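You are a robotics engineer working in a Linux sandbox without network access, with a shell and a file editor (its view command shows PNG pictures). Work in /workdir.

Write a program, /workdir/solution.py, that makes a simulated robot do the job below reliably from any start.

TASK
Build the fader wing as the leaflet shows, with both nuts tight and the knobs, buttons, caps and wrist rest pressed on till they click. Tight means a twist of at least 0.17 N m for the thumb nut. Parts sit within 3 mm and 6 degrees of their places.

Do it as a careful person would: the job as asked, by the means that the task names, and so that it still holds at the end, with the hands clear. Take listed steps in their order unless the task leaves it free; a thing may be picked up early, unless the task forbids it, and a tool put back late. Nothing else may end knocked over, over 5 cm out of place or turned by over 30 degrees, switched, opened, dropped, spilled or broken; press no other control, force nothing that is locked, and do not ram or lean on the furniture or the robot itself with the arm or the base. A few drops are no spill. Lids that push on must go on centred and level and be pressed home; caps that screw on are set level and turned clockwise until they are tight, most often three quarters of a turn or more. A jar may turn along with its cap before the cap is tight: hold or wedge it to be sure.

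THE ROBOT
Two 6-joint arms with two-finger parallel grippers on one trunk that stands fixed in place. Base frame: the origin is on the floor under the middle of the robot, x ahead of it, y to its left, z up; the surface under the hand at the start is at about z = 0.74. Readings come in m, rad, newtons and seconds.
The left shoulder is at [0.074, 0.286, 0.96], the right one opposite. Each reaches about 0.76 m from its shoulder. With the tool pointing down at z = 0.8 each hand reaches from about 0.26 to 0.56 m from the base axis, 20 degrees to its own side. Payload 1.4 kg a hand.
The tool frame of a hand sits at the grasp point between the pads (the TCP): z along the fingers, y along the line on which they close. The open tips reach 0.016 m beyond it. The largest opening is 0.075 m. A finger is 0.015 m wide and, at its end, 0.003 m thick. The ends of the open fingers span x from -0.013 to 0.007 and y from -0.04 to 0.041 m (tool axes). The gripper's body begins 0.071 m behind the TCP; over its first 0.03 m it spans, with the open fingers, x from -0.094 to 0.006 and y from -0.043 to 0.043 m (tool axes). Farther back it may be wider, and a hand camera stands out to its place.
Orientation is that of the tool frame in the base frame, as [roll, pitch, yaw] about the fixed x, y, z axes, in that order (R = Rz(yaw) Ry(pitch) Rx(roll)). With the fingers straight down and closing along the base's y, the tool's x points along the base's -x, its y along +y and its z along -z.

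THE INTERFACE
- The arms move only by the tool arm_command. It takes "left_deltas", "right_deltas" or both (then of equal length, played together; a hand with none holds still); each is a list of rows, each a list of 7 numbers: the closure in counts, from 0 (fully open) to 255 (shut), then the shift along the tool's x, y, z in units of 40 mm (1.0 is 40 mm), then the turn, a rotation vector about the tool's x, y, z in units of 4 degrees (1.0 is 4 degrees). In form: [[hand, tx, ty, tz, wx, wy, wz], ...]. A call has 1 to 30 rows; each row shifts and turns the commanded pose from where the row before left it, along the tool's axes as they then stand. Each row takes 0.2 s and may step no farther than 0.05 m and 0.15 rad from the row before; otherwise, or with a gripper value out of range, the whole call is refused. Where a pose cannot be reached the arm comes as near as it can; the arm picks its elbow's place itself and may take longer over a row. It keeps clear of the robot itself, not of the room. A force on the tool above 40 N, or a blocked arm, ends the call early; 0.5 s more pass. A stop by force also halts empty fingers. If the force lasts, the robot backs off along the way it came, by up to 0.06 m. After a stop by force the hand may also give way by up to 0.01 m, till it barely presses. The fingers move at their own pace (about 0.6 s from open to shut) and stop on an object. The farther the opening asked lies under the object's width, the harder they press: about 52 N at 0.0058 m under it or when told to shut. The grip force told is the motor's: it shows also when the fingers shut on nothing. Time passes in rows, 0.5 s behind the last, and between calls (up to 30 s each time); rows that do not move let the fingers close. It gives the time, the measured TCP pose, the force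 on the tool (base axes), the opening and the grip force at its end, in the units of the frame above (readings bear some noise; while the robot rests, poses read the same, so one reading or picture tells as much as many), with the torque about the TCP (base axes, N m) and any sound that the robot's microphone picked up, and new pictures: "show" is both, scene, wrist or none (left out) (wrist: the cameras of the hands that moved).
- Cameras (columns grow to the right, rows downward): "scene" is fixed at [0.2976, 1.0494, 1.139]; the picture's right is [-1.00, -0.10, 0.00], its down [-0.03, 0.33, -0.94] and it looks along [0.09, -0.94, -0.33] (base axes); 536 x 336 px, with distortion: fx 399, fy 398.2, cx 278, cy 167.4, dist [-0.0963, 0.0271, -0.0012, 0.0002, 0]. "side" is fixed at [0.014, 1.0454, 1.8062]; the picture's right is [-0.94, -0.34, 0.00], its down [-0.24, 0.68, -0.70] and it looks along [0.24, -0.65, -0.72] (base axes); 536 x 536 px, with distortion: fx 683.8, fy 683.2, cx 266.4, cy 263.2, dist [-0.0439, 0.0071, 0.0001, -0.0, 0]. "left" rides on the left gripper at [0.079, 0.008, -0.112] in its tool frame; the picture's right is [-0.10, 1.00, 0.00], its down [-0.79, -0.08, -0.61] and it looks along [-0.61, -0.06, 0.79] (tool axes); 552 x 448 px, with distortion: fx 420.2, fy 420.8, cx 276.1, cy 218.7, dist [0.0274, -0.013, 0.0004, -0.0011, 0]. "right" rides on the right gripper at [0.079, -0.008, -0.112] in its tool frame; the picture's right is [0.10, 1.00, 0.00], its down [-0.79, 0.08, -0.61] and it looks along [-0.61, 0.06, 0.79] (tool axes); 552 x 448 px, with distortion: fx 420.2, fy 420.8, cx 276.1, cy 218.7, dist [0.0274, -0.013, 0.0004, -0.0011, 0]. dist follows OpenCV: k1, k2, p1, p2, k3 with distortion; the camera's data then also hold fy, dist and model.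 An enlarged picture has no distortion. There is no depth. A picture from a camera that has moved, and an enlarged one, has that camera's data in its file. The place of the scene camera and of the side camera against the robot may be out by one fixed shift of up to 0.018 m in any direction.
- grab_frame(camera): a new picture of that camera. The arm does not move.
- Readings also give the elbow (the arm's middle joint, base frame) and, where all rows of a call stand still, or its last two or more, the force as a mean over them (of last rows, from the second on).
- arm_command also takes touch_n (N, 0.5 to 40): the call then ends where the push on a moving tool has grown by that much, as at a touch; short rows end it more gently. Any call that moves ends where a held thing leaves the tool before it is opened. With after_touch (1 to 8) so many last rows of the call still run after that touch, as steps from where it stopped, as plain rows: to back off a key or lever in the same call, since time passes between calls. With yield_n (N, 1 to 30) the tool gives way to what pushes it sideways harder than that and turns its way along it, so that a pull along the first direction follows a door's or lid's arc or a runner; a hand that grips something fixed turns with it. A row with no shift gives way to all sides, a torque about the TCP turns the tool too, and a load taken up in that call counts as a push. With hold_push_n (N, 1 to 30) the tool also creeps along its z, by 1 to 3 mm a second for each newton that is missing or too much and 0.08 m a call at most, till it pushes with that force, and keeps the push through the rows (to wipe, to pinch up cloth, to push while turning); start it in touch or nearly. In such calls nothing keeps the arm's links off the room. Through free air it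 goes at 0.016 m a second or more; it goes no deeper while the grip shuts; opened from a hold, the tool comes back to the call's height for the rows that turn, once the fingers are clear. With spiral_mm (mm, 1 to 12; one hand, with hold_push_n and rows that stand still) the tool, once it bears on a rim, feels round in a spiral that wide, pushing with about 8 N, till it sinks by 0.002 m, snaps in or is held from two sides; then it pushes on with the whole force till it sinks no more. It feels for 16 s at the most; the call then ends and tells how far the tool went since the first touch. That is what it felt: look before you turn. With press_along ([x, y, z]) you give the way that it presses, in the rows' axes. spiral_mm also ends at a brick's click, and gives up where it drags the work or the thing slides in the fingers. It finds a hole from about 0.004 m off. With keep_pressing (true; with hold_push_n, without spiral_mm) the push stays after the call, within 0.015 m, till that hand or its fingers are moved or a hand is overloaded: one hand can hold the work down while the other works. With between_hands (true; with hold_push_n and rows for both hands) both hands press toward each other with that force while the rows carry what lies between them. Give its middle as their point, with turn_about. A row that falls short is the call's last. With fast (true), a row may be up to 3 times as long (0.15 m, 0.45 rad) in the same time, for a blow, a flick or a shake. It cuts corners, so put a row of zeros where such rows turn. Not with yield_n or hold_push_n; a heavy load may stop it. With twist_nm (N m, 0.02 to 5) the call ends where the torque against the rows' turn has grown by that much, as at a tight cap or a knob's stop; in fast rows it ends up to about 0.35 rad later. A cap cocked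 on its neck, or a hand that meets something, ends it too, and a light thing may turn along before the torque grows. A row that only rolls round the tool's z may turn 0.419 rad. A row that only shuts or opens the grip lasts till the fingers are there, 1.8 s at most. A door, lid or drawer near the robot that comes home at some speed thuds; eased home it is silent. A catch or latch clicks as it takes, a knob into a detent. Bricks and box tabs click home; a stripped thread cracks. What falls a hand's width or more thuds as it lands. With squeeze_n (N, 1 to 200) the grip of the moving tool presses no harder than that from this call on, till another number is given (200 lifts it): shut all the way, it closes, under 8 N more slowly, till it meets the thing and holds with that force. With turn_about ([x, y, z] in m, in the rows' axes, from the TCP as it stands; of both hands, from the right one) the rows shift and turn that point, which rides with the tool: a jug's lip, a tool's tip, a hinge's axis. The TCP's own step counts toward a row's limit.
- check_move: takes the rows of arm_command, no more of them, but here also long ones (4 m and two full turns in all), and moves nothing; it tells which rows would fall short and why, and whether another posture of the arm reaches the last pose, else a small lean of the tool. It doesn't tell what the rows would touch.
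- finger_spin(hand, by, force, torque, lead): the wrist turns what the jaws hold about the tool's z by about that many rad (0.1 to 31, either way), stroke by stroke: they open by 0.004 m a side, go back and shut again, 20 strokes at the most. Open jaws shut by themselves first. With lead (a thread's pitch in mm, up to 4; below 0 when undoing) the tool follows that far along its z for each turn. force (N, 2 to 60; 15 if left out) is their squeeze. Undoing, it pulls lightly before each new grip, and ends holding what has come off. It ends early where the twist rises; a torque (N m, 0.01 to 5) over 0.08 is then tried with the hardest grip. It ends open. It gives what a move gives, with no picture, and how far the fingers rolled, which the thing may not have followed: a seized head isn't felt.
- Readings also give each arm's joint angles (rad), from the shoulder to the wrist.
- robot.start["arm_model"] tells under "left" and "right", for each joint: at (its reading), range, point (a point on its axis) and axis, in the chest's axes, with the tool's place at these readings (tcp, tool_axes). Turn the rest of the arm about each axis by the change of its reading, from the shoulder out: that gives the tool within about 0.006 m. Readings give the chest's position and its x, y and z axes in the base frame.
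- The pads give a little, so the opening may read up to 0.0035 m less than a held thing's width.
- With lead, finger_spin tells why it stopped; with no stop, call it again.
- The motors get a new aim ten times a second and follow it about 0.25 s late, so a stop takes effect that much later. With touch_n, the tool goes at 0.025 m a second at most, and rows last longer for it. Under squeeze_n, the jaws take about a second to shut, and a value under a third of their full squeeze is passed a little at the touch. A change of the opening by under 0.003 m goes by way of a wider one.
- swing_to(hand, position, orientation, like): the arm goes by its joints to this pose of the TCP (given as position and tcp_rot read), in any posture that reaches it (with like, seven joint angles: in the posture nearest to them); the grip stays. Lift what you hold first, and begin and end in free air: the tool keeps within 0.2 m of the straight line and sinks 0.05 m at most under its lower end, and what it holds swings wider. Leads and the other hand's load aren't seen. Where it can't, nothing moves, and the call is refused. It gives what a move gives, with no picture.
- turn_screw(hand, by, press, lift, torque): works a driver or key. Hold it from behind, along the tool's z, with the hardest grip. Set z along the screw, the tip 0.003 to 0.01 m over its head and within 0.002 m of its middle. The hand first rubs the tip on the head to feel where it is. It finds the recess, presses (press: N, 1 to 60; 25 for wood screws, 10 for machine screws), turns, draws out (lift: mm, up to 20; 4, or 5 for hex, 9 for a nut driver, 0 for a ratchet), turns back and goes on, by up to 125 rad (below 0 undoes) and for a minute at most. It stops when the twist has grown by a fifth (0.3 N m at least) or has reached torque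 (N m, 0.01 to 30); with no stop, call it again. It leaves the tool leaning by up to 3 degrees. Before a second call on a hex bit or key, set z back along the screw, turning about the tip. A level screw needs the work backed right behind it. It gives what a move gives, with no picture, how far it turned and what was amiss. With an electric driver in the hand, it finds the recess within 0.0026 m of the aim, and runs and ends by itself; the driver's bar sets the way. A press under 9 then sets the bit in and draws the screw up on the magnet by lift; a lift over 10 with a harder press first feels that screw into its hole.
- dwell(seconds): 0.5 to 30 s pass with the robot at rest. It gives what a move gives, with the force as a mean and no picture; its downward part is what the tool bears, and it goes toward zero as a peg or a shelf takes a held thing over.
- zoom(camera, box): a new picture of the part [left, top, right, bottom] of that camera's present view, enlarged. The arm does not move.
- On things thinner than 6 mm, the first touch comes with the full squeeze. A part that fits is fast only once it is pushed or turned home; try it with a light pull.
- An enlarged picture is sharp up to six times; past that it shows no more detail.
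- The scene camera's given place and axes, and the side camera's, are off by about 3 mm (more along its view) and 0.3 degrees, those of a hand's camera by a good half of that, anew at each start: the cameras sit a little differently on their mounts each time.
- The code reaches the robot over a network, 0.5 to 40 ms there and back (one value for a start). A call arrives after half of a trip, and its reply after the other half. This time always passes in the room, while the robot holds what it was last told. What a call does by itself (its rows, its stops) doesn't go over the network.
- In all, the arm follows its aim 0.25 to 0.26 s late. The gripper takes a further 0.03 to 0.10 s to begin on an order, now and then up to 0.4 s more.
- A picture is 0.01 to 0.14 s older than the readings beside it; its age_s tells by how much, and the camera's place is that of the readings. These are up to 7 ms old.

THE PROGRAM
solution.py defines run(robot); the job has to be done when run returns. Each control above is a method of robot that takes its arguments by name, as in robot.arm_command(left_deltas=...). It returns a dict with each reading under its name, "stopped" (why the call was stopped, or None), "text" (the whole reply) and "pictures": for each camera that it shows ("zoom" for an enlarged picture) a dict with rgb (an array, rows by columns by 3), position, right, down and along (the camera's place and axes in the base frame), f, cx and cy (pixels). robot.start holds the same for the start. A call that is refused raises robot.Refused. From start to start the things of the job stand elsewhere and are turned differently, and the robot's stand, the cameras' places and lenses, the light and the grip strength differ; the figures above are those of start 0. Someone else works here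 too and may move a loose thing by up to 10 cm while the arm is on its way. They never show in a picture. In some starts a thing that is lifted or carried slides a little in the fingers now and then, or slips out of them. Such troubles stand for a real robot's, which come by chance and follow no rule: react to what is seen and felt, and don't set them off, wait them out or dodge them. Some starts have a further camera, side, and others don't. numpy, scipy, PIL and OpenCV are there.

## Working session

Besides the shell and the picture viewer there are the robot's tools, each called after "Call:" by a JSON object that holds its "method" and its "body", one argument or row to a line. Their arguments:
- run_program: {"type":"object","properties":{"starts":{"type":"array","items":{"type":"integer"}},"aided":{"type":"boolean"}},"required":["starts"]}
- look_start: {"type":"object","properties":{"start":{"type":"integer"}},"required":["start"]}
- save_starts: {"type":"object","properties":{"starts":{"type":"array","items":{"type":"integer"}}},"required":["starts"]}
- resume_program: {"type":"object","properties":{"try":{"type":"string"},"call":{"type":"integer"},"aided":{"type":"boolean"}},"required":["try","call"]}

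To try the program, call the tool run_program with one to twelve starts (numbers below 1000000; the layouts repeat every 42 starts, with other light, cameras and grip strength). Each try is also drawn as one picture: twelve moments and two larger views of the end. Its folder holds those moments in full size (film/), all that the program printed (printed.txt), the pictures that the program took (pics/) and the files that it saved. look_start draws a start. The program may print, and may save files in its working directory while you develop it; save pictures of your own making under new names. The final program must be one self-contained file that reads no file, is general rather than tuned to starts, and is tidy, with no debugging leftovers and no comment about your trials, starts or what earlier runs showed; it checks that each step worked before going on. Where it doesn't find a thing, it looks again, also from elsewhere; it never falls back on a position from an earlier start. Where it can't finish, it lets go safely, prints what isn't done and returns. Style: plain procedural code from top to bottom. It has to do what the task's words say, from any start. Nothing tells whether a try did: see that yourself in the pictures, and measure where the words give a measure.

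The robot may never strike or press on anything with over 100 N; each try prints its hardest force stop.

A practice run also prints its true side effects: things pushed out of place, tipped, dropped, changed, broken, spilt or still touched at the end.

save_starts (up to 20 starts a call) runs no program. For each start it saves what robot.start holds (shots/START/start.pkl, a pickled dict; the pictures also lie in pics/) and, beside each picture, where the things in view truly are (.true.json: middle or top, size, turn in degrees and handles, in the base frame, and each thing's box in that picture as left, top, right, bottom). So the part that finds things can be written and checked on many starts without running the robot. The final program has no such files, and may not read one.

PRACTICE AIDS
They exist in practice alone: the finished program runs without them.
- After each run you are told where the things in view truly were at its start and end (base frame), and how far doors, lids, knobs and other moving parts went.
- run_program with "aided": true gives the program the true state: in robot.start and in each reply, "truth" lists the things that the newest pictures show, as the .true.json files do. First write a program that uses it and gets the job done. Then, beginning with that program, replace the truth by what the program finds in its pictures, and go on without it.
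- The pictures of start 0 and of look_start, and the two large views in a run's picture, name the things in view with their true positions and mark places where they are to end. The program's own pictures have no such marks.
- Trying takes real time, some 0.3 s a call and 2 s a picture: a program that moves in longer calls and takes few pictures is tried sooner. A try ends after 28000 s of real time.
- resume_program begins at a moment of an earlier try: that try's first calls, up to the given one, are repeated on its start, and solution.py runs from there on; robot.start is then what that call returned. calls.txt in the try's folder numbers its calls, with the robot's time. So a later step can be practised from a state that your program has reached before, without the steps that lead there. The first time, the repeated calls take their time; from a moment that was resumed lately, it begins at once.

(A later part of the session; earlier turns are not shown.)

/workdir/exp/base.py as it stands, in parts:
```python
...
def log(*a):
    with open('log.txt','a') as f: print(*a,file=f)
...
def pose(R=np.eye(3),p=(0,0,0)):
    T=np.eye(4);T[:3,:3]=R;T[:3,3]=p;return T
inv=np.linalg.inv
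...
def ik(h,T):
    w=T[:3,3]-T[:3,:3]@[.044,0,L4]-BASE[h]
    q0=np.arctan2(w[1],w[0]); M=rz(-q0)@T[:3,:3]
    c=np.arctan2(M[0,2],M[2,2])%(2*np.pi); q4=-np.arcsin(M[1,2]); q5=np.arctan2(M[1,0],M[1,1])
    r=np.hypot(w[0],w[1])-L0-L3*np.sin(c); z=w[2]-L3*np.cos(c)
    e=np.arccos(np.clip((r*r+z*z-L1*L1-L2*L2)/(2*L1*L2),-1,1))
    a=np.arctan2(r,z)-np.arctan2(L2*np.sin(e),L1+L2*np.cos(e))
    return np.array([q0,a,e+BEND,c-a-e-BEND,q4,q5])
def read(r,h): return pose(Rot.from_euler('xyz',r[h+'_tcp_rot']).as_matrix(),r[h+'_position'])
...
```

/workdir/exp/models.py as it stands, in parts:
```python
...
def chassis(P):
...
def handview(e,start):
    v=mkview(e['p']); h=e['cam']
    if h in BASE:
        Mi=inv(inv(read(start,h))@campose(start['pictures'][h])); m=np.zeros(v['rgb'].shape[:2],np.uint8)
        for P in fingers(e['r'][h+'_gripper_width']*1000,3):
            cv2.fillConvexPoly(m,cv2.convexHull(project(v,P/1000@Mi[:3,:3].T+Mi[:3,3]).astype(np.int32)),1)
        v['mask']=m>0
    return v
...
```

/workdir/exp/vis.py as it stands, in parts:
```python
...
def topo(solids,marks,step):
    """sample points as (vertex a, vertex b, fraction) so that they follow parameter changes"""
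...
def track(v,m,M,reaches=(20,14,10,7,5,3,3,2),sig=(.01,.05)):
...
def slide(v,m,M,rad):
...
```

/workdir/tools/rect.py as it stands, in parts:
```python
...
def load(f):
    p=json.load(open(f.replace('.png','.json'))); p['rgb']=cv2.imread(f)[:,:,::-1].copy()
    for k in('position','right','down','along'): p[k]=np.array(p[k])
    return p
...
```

View /workdir/view/a.png

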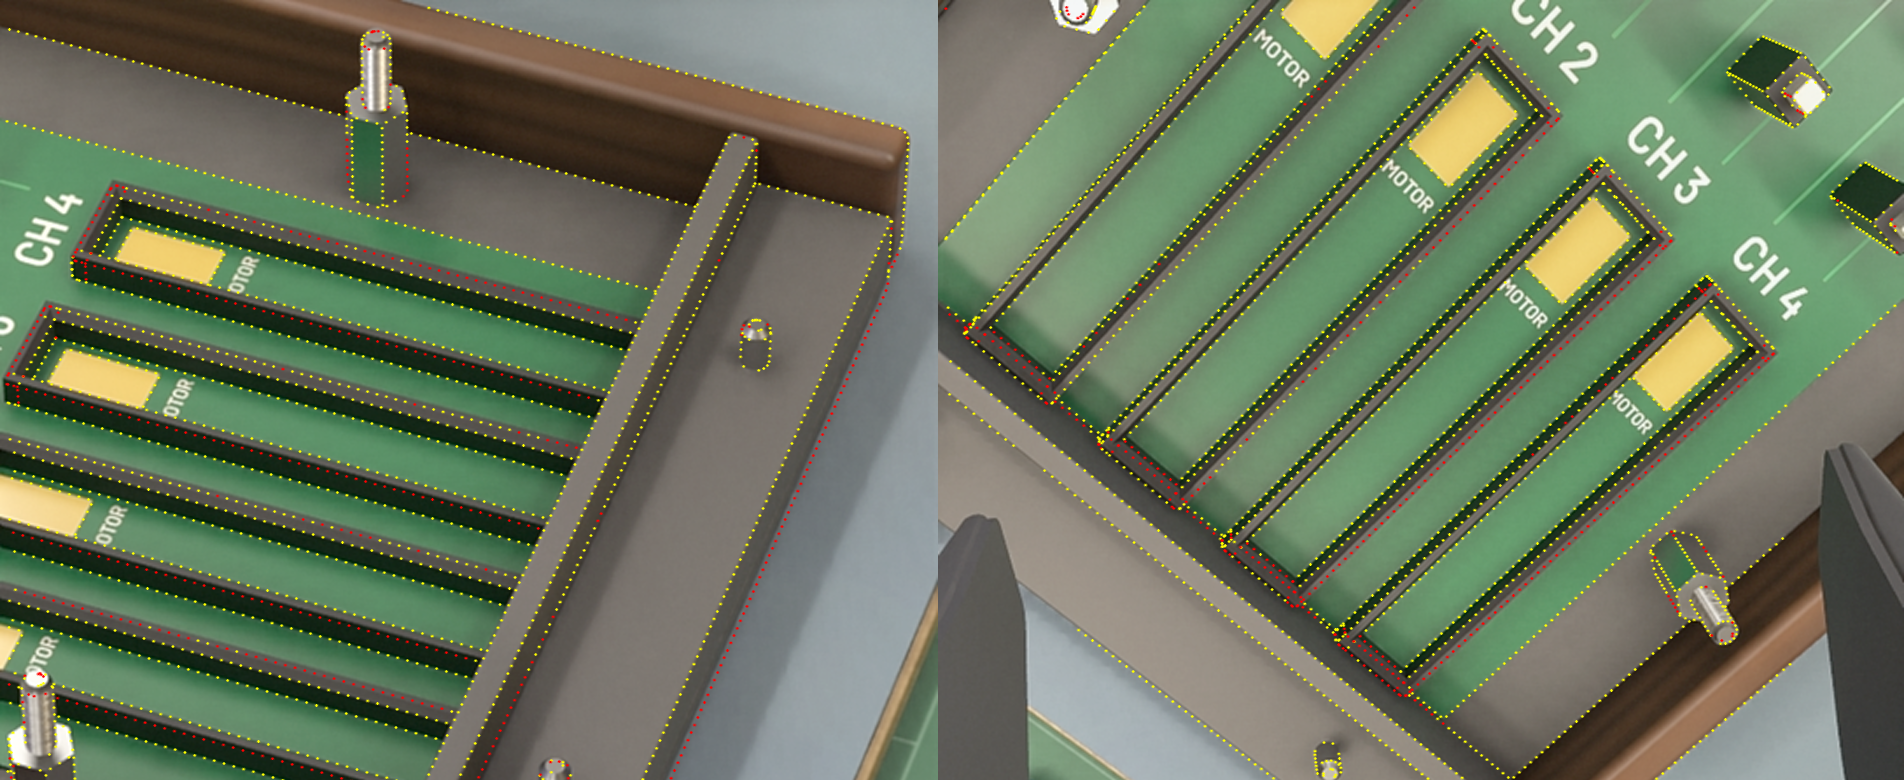

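```bash
cd /workdir; export OMP_NUM_THREADS=1 OPENBLAS_NUM_THREADS=1; cat > /tmp/a.py <<'E'
for f in('base','vis','models'): exec(open(f'exp/{f}.py').read())
PCH=pickle.load(open('exp/PCH.pkl','rb'))
m=topo(*chassis(PCH),3); out={}
for s,c in((0,(.39,.18)),(13,(.44,.28)),(16,(.44,.13))):
    D=pickle.load(open(f'runs/009_start{s}/log.pkl','rb')); C=pose(p=(*c,.749))
    for e in D['log']:
        if e['kind']=='pic' and e['tag'][:2]=='ch':
            v=handview(e,D['start']); h=e['cam']
            M=slide(v,m,inv(v['T'])@C,60) if e['tag']!='chz' else M
            M,sc,I=track(v,m,M,(10,10,7,7,5,5,3,3,2,2) if e['tag']!='chz' else (4,3,2,2))
            out.setdefault((s,h),[]).append(dict(tag=e['tag'],sc=sc,I=I,M=M,C=C,cam=v['T'],tool=read(e['r'],h),cmd=e['cmd'][h]))
pickle.dump(out,open('exp/cal.pkl','wb'))
for k in((0,'left'),(13,'right')):
  print(k,np.mean([inv(o['tool'])@o['cam'] for o in out[k]],0).round(5)[:3].tolist())
  for o in out[k][:18]:
    mt=inv(o['tool'])@o['cam']; T=o['C']@inv(o['M'])@inv(mt); h=k[1]
    print('%-10s %.2f'%(o['tag'],o['sc']),ik(h,o['tool']).round(2),(1000*(T-o['tool'])[:3,3]).round(1),(1000*(ik(h,T)-ik(h,o['tool']))).round(0),(1000*(o['tool']-o['cmd'])[:3,3]).round(1))
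E
time python3 /tmp/a.py
```

```text
(0, 'left') [[-0.09729, -0.78716, -0.60902, 0.07874], [0.99525, -0.07661, -0.05997, 0.00756], [0.00055, -0.61197, 0.79088, -0.11234]]
ch go      0.81 [0.05 0.18 1.71 1.3  0.26 1.36] [0.6 1.5 1.6] [ -5. -61.  60. -63. -16.  24.] [ 0.5 -0.8 -1.7]
ch         0.81 [0.06 0.17 1.72 1.29 0.27 1.38] [0.5 2.7 1.5] [ -1. -62.  61. -64. -15.  25.] [-1.2 -0.7 -1.9]
ch go      0.81 [-0.38  0.28  1.6   1.42 -0.06 -1.22] [-0.7 -4.7 -0.8] [-25. -53.  56. -68. -17.  -2.] [-1.4  0.8 -0.6]
ch         0.82 [-0.39  0.3   1.58  1.44 -0.08 -1.23] [-1.1 -4.9 -1. ] [-27. -52.  56. -66. -18.  -3.] [ 0.  -0.1 -1.1]
chz        0.79 [-0.39  0.3   1.58  1.44 -0.08 -1.23] [-0.8 -4.8 -1.2] [-26. -50.  55. -66. -17.  -2.] [ 0.  -0.1 -1.1]
ch go      0.83 [-0.04  0.3   1.54  1.37  0.39 -0.12] [-3.3  0.3 -2.2] [-13. -65.  71. -70. -21.  17.] [-6.1  0.2 -9.3]
ch         0.83 [-0.04  0.28  1.53  1.37  0.4  -0.11] [-2.7  0.5 -1.5] [-12. -65.  70. -70. -21.  16.] [-1.   0.2 -1.5]
ch go      0.88 [-0.36  0.27  1.97  0.72  0.01 -0.91] [-1.4 -2.7  3. ] [-21. -51.  54. -61. -24.   6.] [2.1 0.  4.9]
ch         0.88 [-0.37  0.27  1.99  0.71 -0.   -0.93] [-1.7 -3.4  3. ] [-25. -50.  53. -59. -26.   5.] [-2.   0.6 -0.2]
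chz        0.77 [-0.37  0.27  1.99  0.71 -0.   -0.93] [-1.4 -3.5  3.1] [-25. -47.  49. -56. -26.   5.] [-2.   0.6 -0.2]
ch go      0.86 [-0.46  0.7   1.42  1.15 -0.23  0.96] [ 0.7 -4.   0.8] [-16. -53.  80. -90. -18.   5.] [-1.2 -0.2  1.8]
ch         0.87 [-0.46  0.72  1.41  1.16 -0.24  0.98] [ 0.3 -5.   0.8] [-19. -52.  79. -87. -18.   7.] [-0.4 -0.3 -0.6]
ch go      0.80 [-0.4   0.06  1.8   1.17 -0.09  1.82] [ 0.1 -6.3  6.6] [-30. -46.  38. -49. -26.   1.] [ 5.4 -2.2 -0.5]
ch         0.81 [-0.39  0.05  1.81  1.18 -0.08  1.83] [ 0.  -5.2  6.2] [-27. -49.  41. -49. -25.   2.] [-0.7  0.6 -2.6]
chz        0.83 [-0.39  0.05  1.81  1.18 -0.08  1.83] [-0.4 -4.5  5.7] [-25. -54.  48. -55. -23.   4.] [-0.7  0.6 -2.6]
ch from1   0.80 [-0.39  0.06  1.8   1.19 -0.09  1.84] [ 0.5 -4.3  6.5] [-24. -48.  39. -48. -25.   3.] [ 2.1  2.1 -1.6]
ch from-1  0.81 [-0.39  0.03  1.83  1.17 -0.06  1.83] [-0.3 -6.2  6.2] [-30. -49.  40. -50. -23.   1.] [-2.7 -2.1 -2.4]
ch go      0.86 [ 0.02  0.2   2.07  0.6   0.28 -0.79] [-2.6 -0.6  3.5] [-13. -59.  58. -59. -21.  19.] [1.9 0.8 6.4]
(13, 'right') [[0.09668, -0.7873, -0.60895, 0.07914], [0.99532, 0.07664, 0.05894, -0.00829], [0.00027, -0.61179, 0.79102, -0.11263]]
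ch go      0.85 [ 0.72  0.9   0.67  1.19 -0.44  1.08] [  4.7  -8.6 -12.6] [  -7.  139. -246.  180.   35.  -66.] [ 2.9 -3.9  5.1]
ch         0.84 [ 0.73  0.92  0.65  1.2  -0.46  1.09] [  2.5  -7.2 -13.4] [  -2.  147. -260.  187.   34.  -66.] [0.  0.7 3.6]
ch go      0.80 [ 0.69  0.56  1.32  0.79 -0.45  1.15] [  2.9  -4.9 -13.9] [  0.  64. -87.  97.  34. -66.] [ -1.4   2.5 -12.4]
ch         0.82 [ 0.68  0.53  1.34  0.77 -0.47  1.16] [  4.9  -5.6 -13. ] [ -4.  64. -90.  99.  32. -66.] [-0.5 -0.4 -1.3]
chz        0.77 [ 0.68  0.53  1.34  0.77 -0.47  1.16] [  5.6  -5.1 -14.1] [ -5.  69. -93.  99.  31. -67.] [-0.5 -0.4 -1.3]
ch go      0.38 [1.01 0.96 0.89 0.72 0.12 1.17] [ -3.4 -12.5  -4.1] [  8.  32. -80. 137.  54.  50.] [-1.2 -5.5  6.7]
ch         0.37 [1.01 1.   0.87 0.71 0.12 1.17] [ -3.  -13.2  -7.8] [  3.  13. -27.  90.  40.  43.] [-0.5 -0.2 -5. ]
ch go      0.80 [ 0.98  0.97  0.6   1.02 -0.14  1.65] [  4.3  -9.4 -18.8] [  -7.  162. -288.  203.   29.  -74.] [-1.5  1.9 -4.4]
ch         0.55 [ 0.97  0.97  0.6   1.02 -0.16  1.67] [  6.5 -13.3 -17.6] [-16.  48. -60.  77.  23. -58.] [-0.  -0.5 -5.3]
chz        0.67 [ 0.97  0.97  0.6   1.02 -0.16  1.67] [  4.7 -11.4 -21.3] [ -8.  49. -51.  66.  38. -68.] [-0.  -0.5 -5.3]
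ch go      0.78 [ 0.8   0.77  1.04  0.77 -0.09 -1.7 ] [  1.5  -2.9 -13.7] [ -0.  63. -83.  91.  19. -63.] [ -4.6   4.4 -14.6]
ch         0.78 [ 0.79  0.74  1.06  0.76 -0.08 -1.71] [  2.9  -3.7 -12.9] [ -3.  61. -83.  91.  19. -65.] [-2.   0.3 -3.5]
ch go      0.48 [1.11 0.72 1.3  0.66 0.18 0.22] [ 4.9 -4.8 -4. ] [  -5.   86. -151.  154.   21.  -16.] [  0.6  -2.4 -11.4]
ch         0.50 [1.12 0.7  1.31 0.65 0.19 0.23] [  9.8 -15.5  -4.8] [-31.  22. -33.  67. -21. -78.] [-1.8  0.4 -0.7]
chz        0.38 [1.12 0.7  1.31 0.65 0.19 0.23] [  9.8 -14.8  -6.5] [-30.  22. -26.  56. -17. -72.] [-1.8  0.4 -0.7]
ch from1   0.74 [1.13 0.73 1.29 0.67 0.18 0.24] [  8.4  -9.6 -10.4] [ -9.  56. -68.  76.  24. -73.] [ -6.8   2.4 -11.1]
ch from-1  0.45 [1.11 0.67 1.34 0.63 0.2  0.22] [ 2.4 -6.4 -0.5] [   1.   70. -138.  158.   32.  -10.] [ 4.8 -3.9  5.4]
ch go      0.76 [ 0.81  0.25  1.83  0.5  -0.16 -0.43] [ 5.3 -5.6 -9. ] [ -1.  53. -55.  69.  27. -64.] [-2.3  1.5 -5.4]
real	2m13.666s
user	1m59.222s
sys	0m12.988s
```

```bash
cd /workdir && ls . exp tools runs && cat exp/base.py
```

```text
.:
exp
pics
runs
shots
solution.py
start0
tools
view

exp:
PCH.pkl
base.py
cal.pkl
e2.py
e3.py
e4.py
e5.py
e6.py
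models.py
vis.py

runs:
002_start0
003_start0
004_start0
004_start1
004_start2
004_start3
005_start0
005_start1
006_start11
006_start19
006_start6
007_start11
007_start6
008_start11
008_start19
009_start0
009_start13
009_start16
010_start1

tools:
dry.py
ls.py
mont.py
rect.py
import numpy as np, time, pickle, cv2
from scipy.spatial.transform import Rotation as Rot
LOG=[]
def log(*a):
    with open('log.txt','a') as f: print(*a,file=f)
np.set_printoptions(precision=4,suppress=True,linewidth=200)
BASE={'left':np.array([.06,.3,.96]),'right':np.array([.06,-.3,.96])}
L0,L1,L2,BEND,L3,L4=.02,.264,np.hypot(.245,.06),np.arctan2(.06,.245),.0739,.1663
def rx(a): c,s=np.cos(a),np.sin(a); return np.array([[1,0,0],[0,c,-s],[0,s,c]])
def ry(a): c,s=np.cos(a),np.sin(a); return np.array([[c,0,s],[0,1,0],[-s,0,c]])
def rz(a): c,s=np.cos(a),np.sin(a); return np.array([[c,-s,0],[s,c,0],[0,0,1]])
def pose(R=np.eye(3),p=(0,0,0)):
    T=np.eye(4);T[:3,:3]=R;T[:3,3]=p;return T
inv=np.linalg.inv
def fk(h,q):
    a,b,c=q[1],q[1]+q[2]-BEND,q[1]+q[2]+q[3]
    w=np.array([L0+L1*np.sin(a)+L2*np.sin(b)+L3*np.sin(c),0,L1*np.cos(a)+L2*np.cos(b)+L3*np.cos(c)])
    R=rz(q[0])@ry(c)@rx(q[4])@rz(q[5])
    return pose(R,BASE[h]+rz(q[0])@w+R@[.044,0,L4])
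def ik(h,T):
    w=T[:3,3]-T[:3,:3]@[.044,0,L4]-BASE[h]
    q0=np.arctan2(w[1],w[0]); M=rz(-q0)@T[:3,:3]
    c=np.arctan2(M[0,2],M[2,2])%(2*np.pi); q4=-np.arcsin(M[1,2]); q5=np.arctan2(M[1,0],M[1,1])
    r=np.hypot(w[0],w[1])-L0-L3*np.sin(c); z=w[2]-L3*np.cos(c)
    e=np.arccos(np.clip((r*r+z*z-L1*L1-L2*L2)/(2*L1*L2),-1,1))
    a=np.arctan2(r,z)-np.arctan2(L2*np.sin(e),L1+L2*np.cos(e))
    return np.array([q0,a,e+BEND,c-a-e-BEND,q4,q5])
def read(r,h): return pose(Rot.from_euler('xyz',r[h+'_tcp_rot']).as_matrix(),r[h+'_position'])
def down(yaw=0,lean=0,side=0): return rz(np.radians(yaw))@ry(np.pi-np.radians(lean))@rx(np.radians(side))
S={}
def init(robot):
    S['robot']=robot; S['last']=robot.start
    S['cmd']={h:read(robot.start,h) for h in BASE}; S['grip']={h:0 for h in BASE}
    S['mount']={}
    for h in BASE:
        m=robot.start['arm_model'][h]; p=robot.start['pictures'][h]
        S['mount'][h]=inv(read(robot.start,h))@campose(p)
    S['n']=0
def campose(p): return pose(Rot.from_matrix(np.c_[p['right'],p['down'],p['along']]).as_matrix(),p['position'])
def send(h,Ts,grip=None,**k):
    if grip is not None: S['grip'][h]=grip
    Ts=[U for A,B in zip([S['cmd'][h]]+Ts,Ts) for U in line(A,B,.048,.145)]
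    for i in range(0,len(Ts),30):
        rows=[]
        for T in Ts[i:i+30]:
            D=inv(S['cmd'][h])@T; S['cmd'][h]=T
            rows.append([S['grip'][h]]+list(map(float,D[:3,3]/.04))+list(map(float,Rot.from_matrix(D[:3,:3]).as_rotvec(degrees=True)/4)))
        r=S['robot'].arm_command(**{h+'_deltas':rows},**k); S['last']=r; S['n']+=1
        LOG.append(dict(kind='move',n=S['n'],h=h,cmd=S['cmd'][h],r={a:b for a,b in r.items() if a not in('pictures','text','truth')}))
        if r['stopped']: log('stopped',S['n'],r['stopped']); S['cmd'][h]=read(r,h); break
    return r
def line(A,B,step=.03,turn=.12):
    v=Rot.from_matrix(A[:3,:3].T@B[:3,:3]).as_rotvec(); d=B[:3,3]-A[:3,3]
    n=int(max(np.linalg.norm(d)/step,np.linalg.norm(v)/turn))+1
    return [pose(A[:3,:3]@Rot.from_rotvec(v*s).as_matrix(),A[:3,3]+d*s) for s in np.arange(1,n+1)/n]
def go(h,T,hold=3,**k): return send(h,line(S['cmd'][h],T)+[T]*hold,**k)
def swing(h,T):
    r=S['robot'].swing_to(hand=h,position=list(map(float,T[:3,3])),orientation=list(map(float,Rot.from_matrix(T[:3,:3]).as_euler('xyz'))))
    S['cmd'][h]=T; S['last']=r; S['n']+=1
    return r
def snap(cam,box=None,tag=''):
    r=S['robot'].zoom(camera=cam,box=[float(b) for b in box]) if box is not None else S['robot'].grab_frame(camera=cam)
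    S['n']+=1
    p=list(r['pictures'].values())[0]
    LOG.append(dict(kind='pic',n=S['n'],cam=cam,tag=tag,p=p,truth=r.get('truth'),cmd=dict(S['cmd']),r={a:b for a,b in S['last'].items() if a not in('pictures','text','truth')}))
    return p
def zoom_at(cam,P,times,tag=''):
    p=S['robot'].start['pictures'][cam]
    C=read(S['last'],cam)@S['mount'][cam] if cam in BASE else campose(p)
    v=(inv(C)@np.r_[P,1])[:3]; H,W=p['rgb'].shape[:2]
    w,hh=W/times/2,H/times/2
    u=np.clip(p['f']*v[0]/v[2]+p['cx'],w,W-w); t=np.clip(p['f']*v[1]/v[2]+p['cy'],hh,H-hh)
    return snap(cam,[u-w,t-hh,u+w,t+hh],tag)
def run(robot):
    init(robot)
    try: main(robot)
    finally: pickle.dump(dict(log=LOG,start=robot.start),open('log.pkl','wb'))
BAND=np.array([.009,.026,-.02,.016,-.013,.013])
LO=np.array([-2.5,-1.5,.3,-1.52,-1.5,-2.03]);HI=np.array([2.5,2.0,3.0,1.52,1.5,2.03])
def ok(h,T):
    q=ik(h,T); return bool(np.all(q>LO)&np.all(q<HI))
def settle(h,T,pre=[]):
    q=ik(h,T)
    return send(h,pre+[fk(h,q+a*BAND) for a in np.repeat([1.6,-1.4,1.2,-1,.8,-.6,.4,-.2,0],2)])
def jgo(h,T,dith=True):
    a,b=ik(h,S['cmd'][h]),ik(h,T); n=int(np.abs((b-a)*[1.2,1.2,1,1,1,.7]).sum()/.1)+1
    P=[fk(h,a+(b-a)*s) for s in np.arange(1,n+1)/n]
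    return settle(h,T,P) if dith else send(h,P+[T]*3)
def viewpose(h,P,R,dist,px=(276,170)):
    M=S['mount'][h]; d=np.array([(px[0]-276)/420,(px[1]-219)/420,1]); d*=dist/np.linalg.norm(d)
    return pose(R,np.array(P)-R@(M[:3,:3]@d+M[:3,3]))
def thing(name): return [t for t in S['robot'].start['truth'] if name in t['name']]
```

```bash
cd /workdir && cat exp/vis.py && cat exp/models.py
```

```text
from scipy.spatial import ConvexHull
def box(x0,x1,y0,y1,z0,z1): return np.array([[x,y,z] for x in(x0,x1) for y in(y0,y1) for z in(z0,z1)],float)
def post(x,y,h,z0,z1): return box(x-h,x+h,y-h,y+h,z0,z1)
def lathe(prof,x=0,y=0,n=24,ph=0):
    a=np.arange(n)*2*np.pi/n+ph
    return np.vstack([np.c_[x+r*np.cos(a),y+r*np.sin(a),np.full(n,z)] for r,z in prof])
def rounded(c,r):
    mid=c.mean(0); ball=np.array([[np.cos(a)*np.cos(b),np.sin(a)*np.cos(b),np.sin(b)] for a in np.radians([0,30,60,90]) for b in np.radians([0,30,60,90])])
    return np.vstack([p+np.sign(p-mid)*r*(ball-1) for p in c])
def patch(x0,x1,y0,y1,z): return np.array([[x0,y0,z],[x1,y0,z],[x1,y1,z],[x0,y1,z]],float)
def topo(solids,marks,step):
    """sample points as (vertex a, vertex b, fraction) so that they follow parameter changes"""
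    rows=[];planes=[];off=0
    for P in solids:
        H=ConvexHull(P); planes.append(np.unique(H.equations.round(5),axis=0))
        for i,s in enumerate(H.simplices):
            for k,j in enumerate(H.neighbors[i]):
                n1,n2=H.equations[i,:3],H.equations[j,:3]
                if i<j and n1@n2<.9999: rows.append((off+s[k-1],off+s[k-2],n1,n2,n1@n2<.75))
        off+=len(P)
    for P in marks:
        n=np.cross(P[1]-P[0],P[2]-P[1]); n/=np.linalg.norm(n)
        for k in range(len(P)): rows.append((off+k,off+(k+1)%len(P),n,n,True))
        off+=len(P)
    V=np.vstack(solids+marks); out=[]
    for a,b,n1,n2,sh in rows:
        L=np.linalg.norm(V[a]-V[b]); n=int(L/step+np.random.rand())
        for f in (np.arange(n)+.5)/max(n,1): out.append((a,b,f,*n1,*n2,sh))
    o=np.array(out); a,b,f=o[:,0].astype(int),o[:,1].astype(int),o[:,2:3]
    t=V[b]-V[a]; t/=np.linalg.norm(t,axis=1)[:,None]
    pl=np.vstack(planes)*[1,1,1,.001]
    return dict(a=a,b=b,f=f,p=(V[a]*(1-f)+V[b]*f)/1000,t=t,n1=o[:,3:6],n2=o[:,6:9],sharp=o[:,9]>0,planes=pl,first=np.cumsum([0]+[len(p) for p in planes[:-1]]))
def hidden(m,eye,P,eps=.0004):
    N,d=m['planes'][:,:3],m['planes'][:,3]
    ray=eye-P; ray/=np.linalg.norm(ray,axis=1)[:,None]
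    s=P@N.T+d+.00005; r=ray@N.T; r[np.abs(r)<1e-9]=1e-9
    t=-s/r
    lo=np.maximum.reduceat(np.where(r<0,t,eps),m['first'],1); hi=np.minimum.reduceat(np.where(r>0,t,9),m['first'],1)
    return (np.maximum(lo,eps)<hi).any(1)
def project(v,Pc): return Pc[:,:2]/Pc[:,2:]*v['f']+v['c']
def mkview(p):
    rgb=p['rgb']
    if 'dist' in p: rgb=cv2.undistort(rgb,np.array([[p['f'],0,p['cx']],[0,p['fy'],p['cy']],[0,0,1]]),np.array(p['dist'],float),None,np.array([[p['f'],0,p['cx']],[0,p['f'],p['cy']],[0,0,1]]))
    return dict(rgb=rgb,f=p['f'],c=np.array([p['cx'],p['cy']]),T=campose(p),log=np.log(cv2.GaussianBlur(rgb.astype(np.float32),(0,0),.7)+25),soft=cv2.GaussianBlur(rgb.astype(np.float32),(0,0),.6),mask=None)
def outline(v,m,M):
    eye=inv(M)[:3,3]; ray=eye-m['p']; f1=(ray*m['n1']).sum(1)>0; f2=(ray*m['n2']).sum(1)>0
    i=np.flatnonzero((f1!=f2)|(f1&m['sharp']))
    Pc=m['p'][i]@M[:3,:3].T+M[:3,3]; uv=project(v,Pc); H,W=v['rgb'].shape[:2]
    k=(Pc[:,2]>.02)&(uv>3).all(1)&(uv<[W-4,H-4]).all(1); i=i[k]; uv=uv[k]
    if v['mask'] is not None: i=i[~v['mask'][uv[:,1].astype(int),uv[:,0].astype(int)]]
    return i[~hidden(m,eye,m['p'][i])] if len(i) else i
def match(v,m,M,i,reach):
    Pc=m['p'][i]@M[:3,:3].T+M[:3,3]; uv=project(v,Pc); t=project(v,Pc+1e-4*m['t'][i]@M[:3,:3].T)-uv
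    t/=np.linalg.norm(t,axis=1)[:,None]+1e-12; n=t[:,::-1]*[1,-1]
    s=np.arange(-reach-1.5,reach+1.6,.5); prof=0
    for a in(-1.5,0,1.5):
        xy=(uv[:,None]+a*t[:,None]+s[None,:,None]*n[:,None]).astype(np.float32)
        prof=prof+cv2.remap(v['soft'],xy,None,cv2.INTER_LINEAR,borderMode=cv2.BORDER_REPLICATE)/3
    g=np.linalg.norm(prof[:,4:]-prof[:,:-4],axis=2)/(prof.mean((1,2))+25)[:,None]; s=s[3:-3]
    c=g[:,1:-1]; peak=(c>=g[:,2:])&(c>g[:,:-2])&(c>.06)
    sc=peak*np.sqrt(c)*np.exp(-(s/reach)**2); k=sc.argmax(1); r=np.arange(len(k))
    d=s[k]+.25*(g[r,k]-g[r,k+2])/(g[r,k]-2*g[r,k+1]+g[r,k+2]-1e-9)
    w=peak[r,k]*np.minimum(c[r,k]/.25,1); d=np.where(w>0,d,0)
    G=np.c_[n,-(n*Pc[:,:2]).sum(1)/Pc[:,2]]*(v['f']/Pc[:,2:])
    return uv,n,d,w,G,Pc
def step(M,x,c):
    R=Rot.from_rotvec(x[3:]).as_matrix(); return pose(R,c+x[:3]-R@c)@M
def track(v,m,M,reaches=(20,14,10,7,5,3,3,2),sig=(.01,.05)):
    for reach in reaches:
        i=outline(v,m,M)
        if len(i)<10: return M,0,None
        uv,n,d,w,G,Pc=match(v,m,M,i,reach); c=Pc.mean(0); J=np.c_[G,np.cross(Pc-c,G)]; x=np.zeros(6)
        for sc in(1,.6,.35,.2,.2):
            W=w/(1+((d-J@x)/(reach*sc))**2)**2
            A=J.T@(J*W[:,None]); x=np.linalg.solve(A+np.diag(np.repeat(sig,3)**-2.)*reach**2,J.T@(W*d))
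        M=step(M,x,c)
    return M,np.mean((w>0)&(np.abs(d-J@x)<1)),(A,c)
def slide(v,m,M,rad):
    i=outline(v,m,M); uv,n,*_=match(v,m,M,i,1)
    L=cv2.resize(v['log'],None,fx=.5,fy=.5,interpolation=cv2.INTER_AREA); gx=cv2.Sobel(L,-1,1,0)/4; gy=cv2.Sobel(L,-1,0,1)/4; r=rad//2
    maps=[]
    for a in np.arange(8)*np.pi/8:
        e=np.linalg.norm(gx*np.cos(a)+gy*np.sin(a),axis=2)-np.linalg.norm(gy*np.cos(a)-gx*np.sin(a),axis=2)
        e=np.clip(e/.3,-.3,1).astype(np.float32); maps.append(np.pad(cv2.GaussianBlur(e,(0,0),1),r+1))
    b=np.round(np.arctan2(n[:,1],n[:,0])/np.pi*8).astype(int)%8; acc=0
    for (x,y),k in zip((uv/2).astype(int),b): acc=acc+maps[k][y+1:y+2*r+2,x+1:x+2*r+2]
    y,x=np.unravel_index(acc.argmax(),acc.shape); d=2*(np.array([x,y])-r)/v['f']
    return step(M,np.r_[0,0,0,-d[1],d[0],0],np.zeros(3))
def draw(v,m,M,sc=2,im=None):
    if im is None: im=cv2.resize((255*(v['rgb'][:,:,::-1]/255.)**.7).astype(np.uint8),None,fx=sc,fy=sc,interpolation=cv2.INTER_CUBIC)
    i=outline(v,m,M)
    if len(i):
        uv,n,d,w,G,Pc=match(v,m,M,i,2)
        for u,dd,ww in zip(uv,d,w): cv2.circle(im,tuple(((u+.5)*sc*16-8).astype(int)),12,(0,255,255) if ww>0 and abs(dd)<1 else (0,0,255),-1,cv2.LINE_AA,4)
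    return im
CH=[54,18,-18,-54]
PCH=dict(cz=36,cy=107,cr=2.5,wz=33,fx0=-94,fx1=-88,bx=119,lz=20,cx=125,cy2=119,wx=125,floor=8,pz=10,px0=-86,px1=117,py=80,bx0=-85.3,bx1=26.2,by=8.8,bw=2.5,bz=16,ax0=2.5,ax1=23,ay=6.5,
 sx=63.5,sh=5,sz=34,th=2.5,tz=41.5,kx=99.5,kh=6.5,kz=25,kr=3,kz2=46,kr1=4,kz1=33,ux=-19.5,uy=90,ur=6.8,uz=33,ur2=2.8,gx=-110,gy=60,gr=3,gz=31,lx0=46,lx1=111,ly=9)
def chassis(P):
    globals().update({'_'+k:v for k,v in P.items()})
    S=[box(_fx1,_bx,-_cy,_cy,0,_floor),box(-125,_fx0,-_cy,_cy,0,_lz),box(_fx0,_fx1,-_cy,_cy,0,_wz),box(_bx,_wx,-_cy,_cy,0,_wz),box(_px0,_px1,-_py,_py,_floor,_pz)];M=[]
    for s in(1,-1):
        S+=[rounded(box(-_cx,_cx,s*_cy,s*_cy2,0,_cz),_cr),lathe([(_ur,_floor),(_ur,_uz)],_ux,s*_uy,6),lathe([(_ur2,_uz),(_ur2,50.7),(1.5,52)],_ux,s*_uy,16),lathe([(_gr,_lz),(_gr,_gz-1.5),(1.5,_gz)],_gx,s*_gy,16)]
    for y in CH:
        S+=[box(_bx0-_bw,_bx1+_bw,y+s*_by,y+s*(_by+_bw),_pz,_bz) for s in(1,-1)]+[box(_bx0-_bw,_bx0,y-_by-_bw,y+_by+_bw,_pz,_bz),box(_bx1,_bx1+_bw,y-_by-_bw,y+_by+_bw,_pz,_bz)]
        S+=[post(_sx,y,_sh,_pz,_sz),post(_sx,y,_th,_sz,_tz),post(_kx,y,_kh,_pz,_kz),lathe([(_kr1,_kz),(_kr1,_kz1)],_kx,y,16),lathe([(_kr,_kz1),(_kr,_kz2-1.5),(1.5,_kz2)],_kx,y,16)]
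        M+=[patch(_ax0,_ax1,y-_ay,y+_ay,_pz+.1)]
    return S,M
def fingers(w,pad=0):
    S=[]
    for s in(1,-1):
        def sec(x0,z,t,i=0): return [[x,s*(w/2+y),z] for x in(x0-pad,7+pad) for y in(i-pad,t+pad)]
        S+=[np.array(sec(-5,16+pad,2)+sec(-28,-8,6.5),float),np.array(sec(-28,-8,6.5)+sec(-48,-30,16),float),np.array(sec(-48,-30,16)+sec(-95,-51,27)+sec(-95,-68,28),float)]
    return S+[box(-95,7+pad,-43-w/2,43+w/2,-90,-57+pad)]
MOUNT={h:pose(Rot.from_matrix(np.c_[[-.1*s,1,0],[-.79,-.08*s,-.61],[-.61,-.06*s,.79]]).as_matrix(),[.079,.008*s,-.112]) for h,s in(('left',1),('right',-1))}
def handview(e,start):
    v=mkview(e['p']); h=e['cam']
    if h in BASE:
        Mi=inv(inv(read(start,h))@campose(start['pictures'][h])); m=np.zeros(v['rgb'].shape[:2],np.uint8)
        for P in fingers(e['r'][h+'_gripper_width']*1000,3):
            cv2.fillConvexPoly(m,cv2.convexHull(project(v,P/1000@Mi[:3,:3].T+Mi[:3,3]).astype(np.int32)),1)
        v['mask']=m>0
    return v
def fitparams(fn,P,views,stp,free=None,its=((6,3),(4,3),(3,2),(2,1.5),(2,1.5)),fixed=()):
    names=[k for k in (free or P) if k not in fixed]
    for reach,_ in its:
        So,Ma=fn(P); m=topo(So,Ma,stp); V=np.vstack(So+Ma); D=[]
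        for k in names:
            So,Ma=fn({**P,k:P[k]+.01}); dV=(np.vstack(So+Ma)-V)/.01; D.append((dV[m['a']]*(1-m['f'])+dV[m['b']]*m['f'])/1000)
        D=np.stack(D,2); A=np.eye(len(names))*.5; b=np.zeros(len(names)); sc=[]
        for v in views:
            v['M'],s,_=track(v,m,v['M'],(reach+2,reach,reach)); sc.append(s); i=outline(v,m,v['M'])
            uv,n,d,w,G,Pc=match(v,m,v['M'],i,reach); W=np.sqrt(w/(1+(d/(reach*.4))**2)**2)
            J=np.c_[G,np.cross(Pc-Pc.mean(0),G)]*W[:,None]; K=np.einsum('ij,ijk->ik',G@v['M'][:3,:3],D[i])*W[:,None]
            Q=np.linalg.qr(J)[0]; K-=Q@(Q.T@K); A+=K.T@K; b+=K.T@(d*W)
        x=np.linalg.solve(A,b)
        for k,dx in zip(names,x): P[k]+=dx
    print({k:round(float(v),2) for k,v in P.items()}); print(np.round(sc,2))
    return topo(*fn(P),stp)
```

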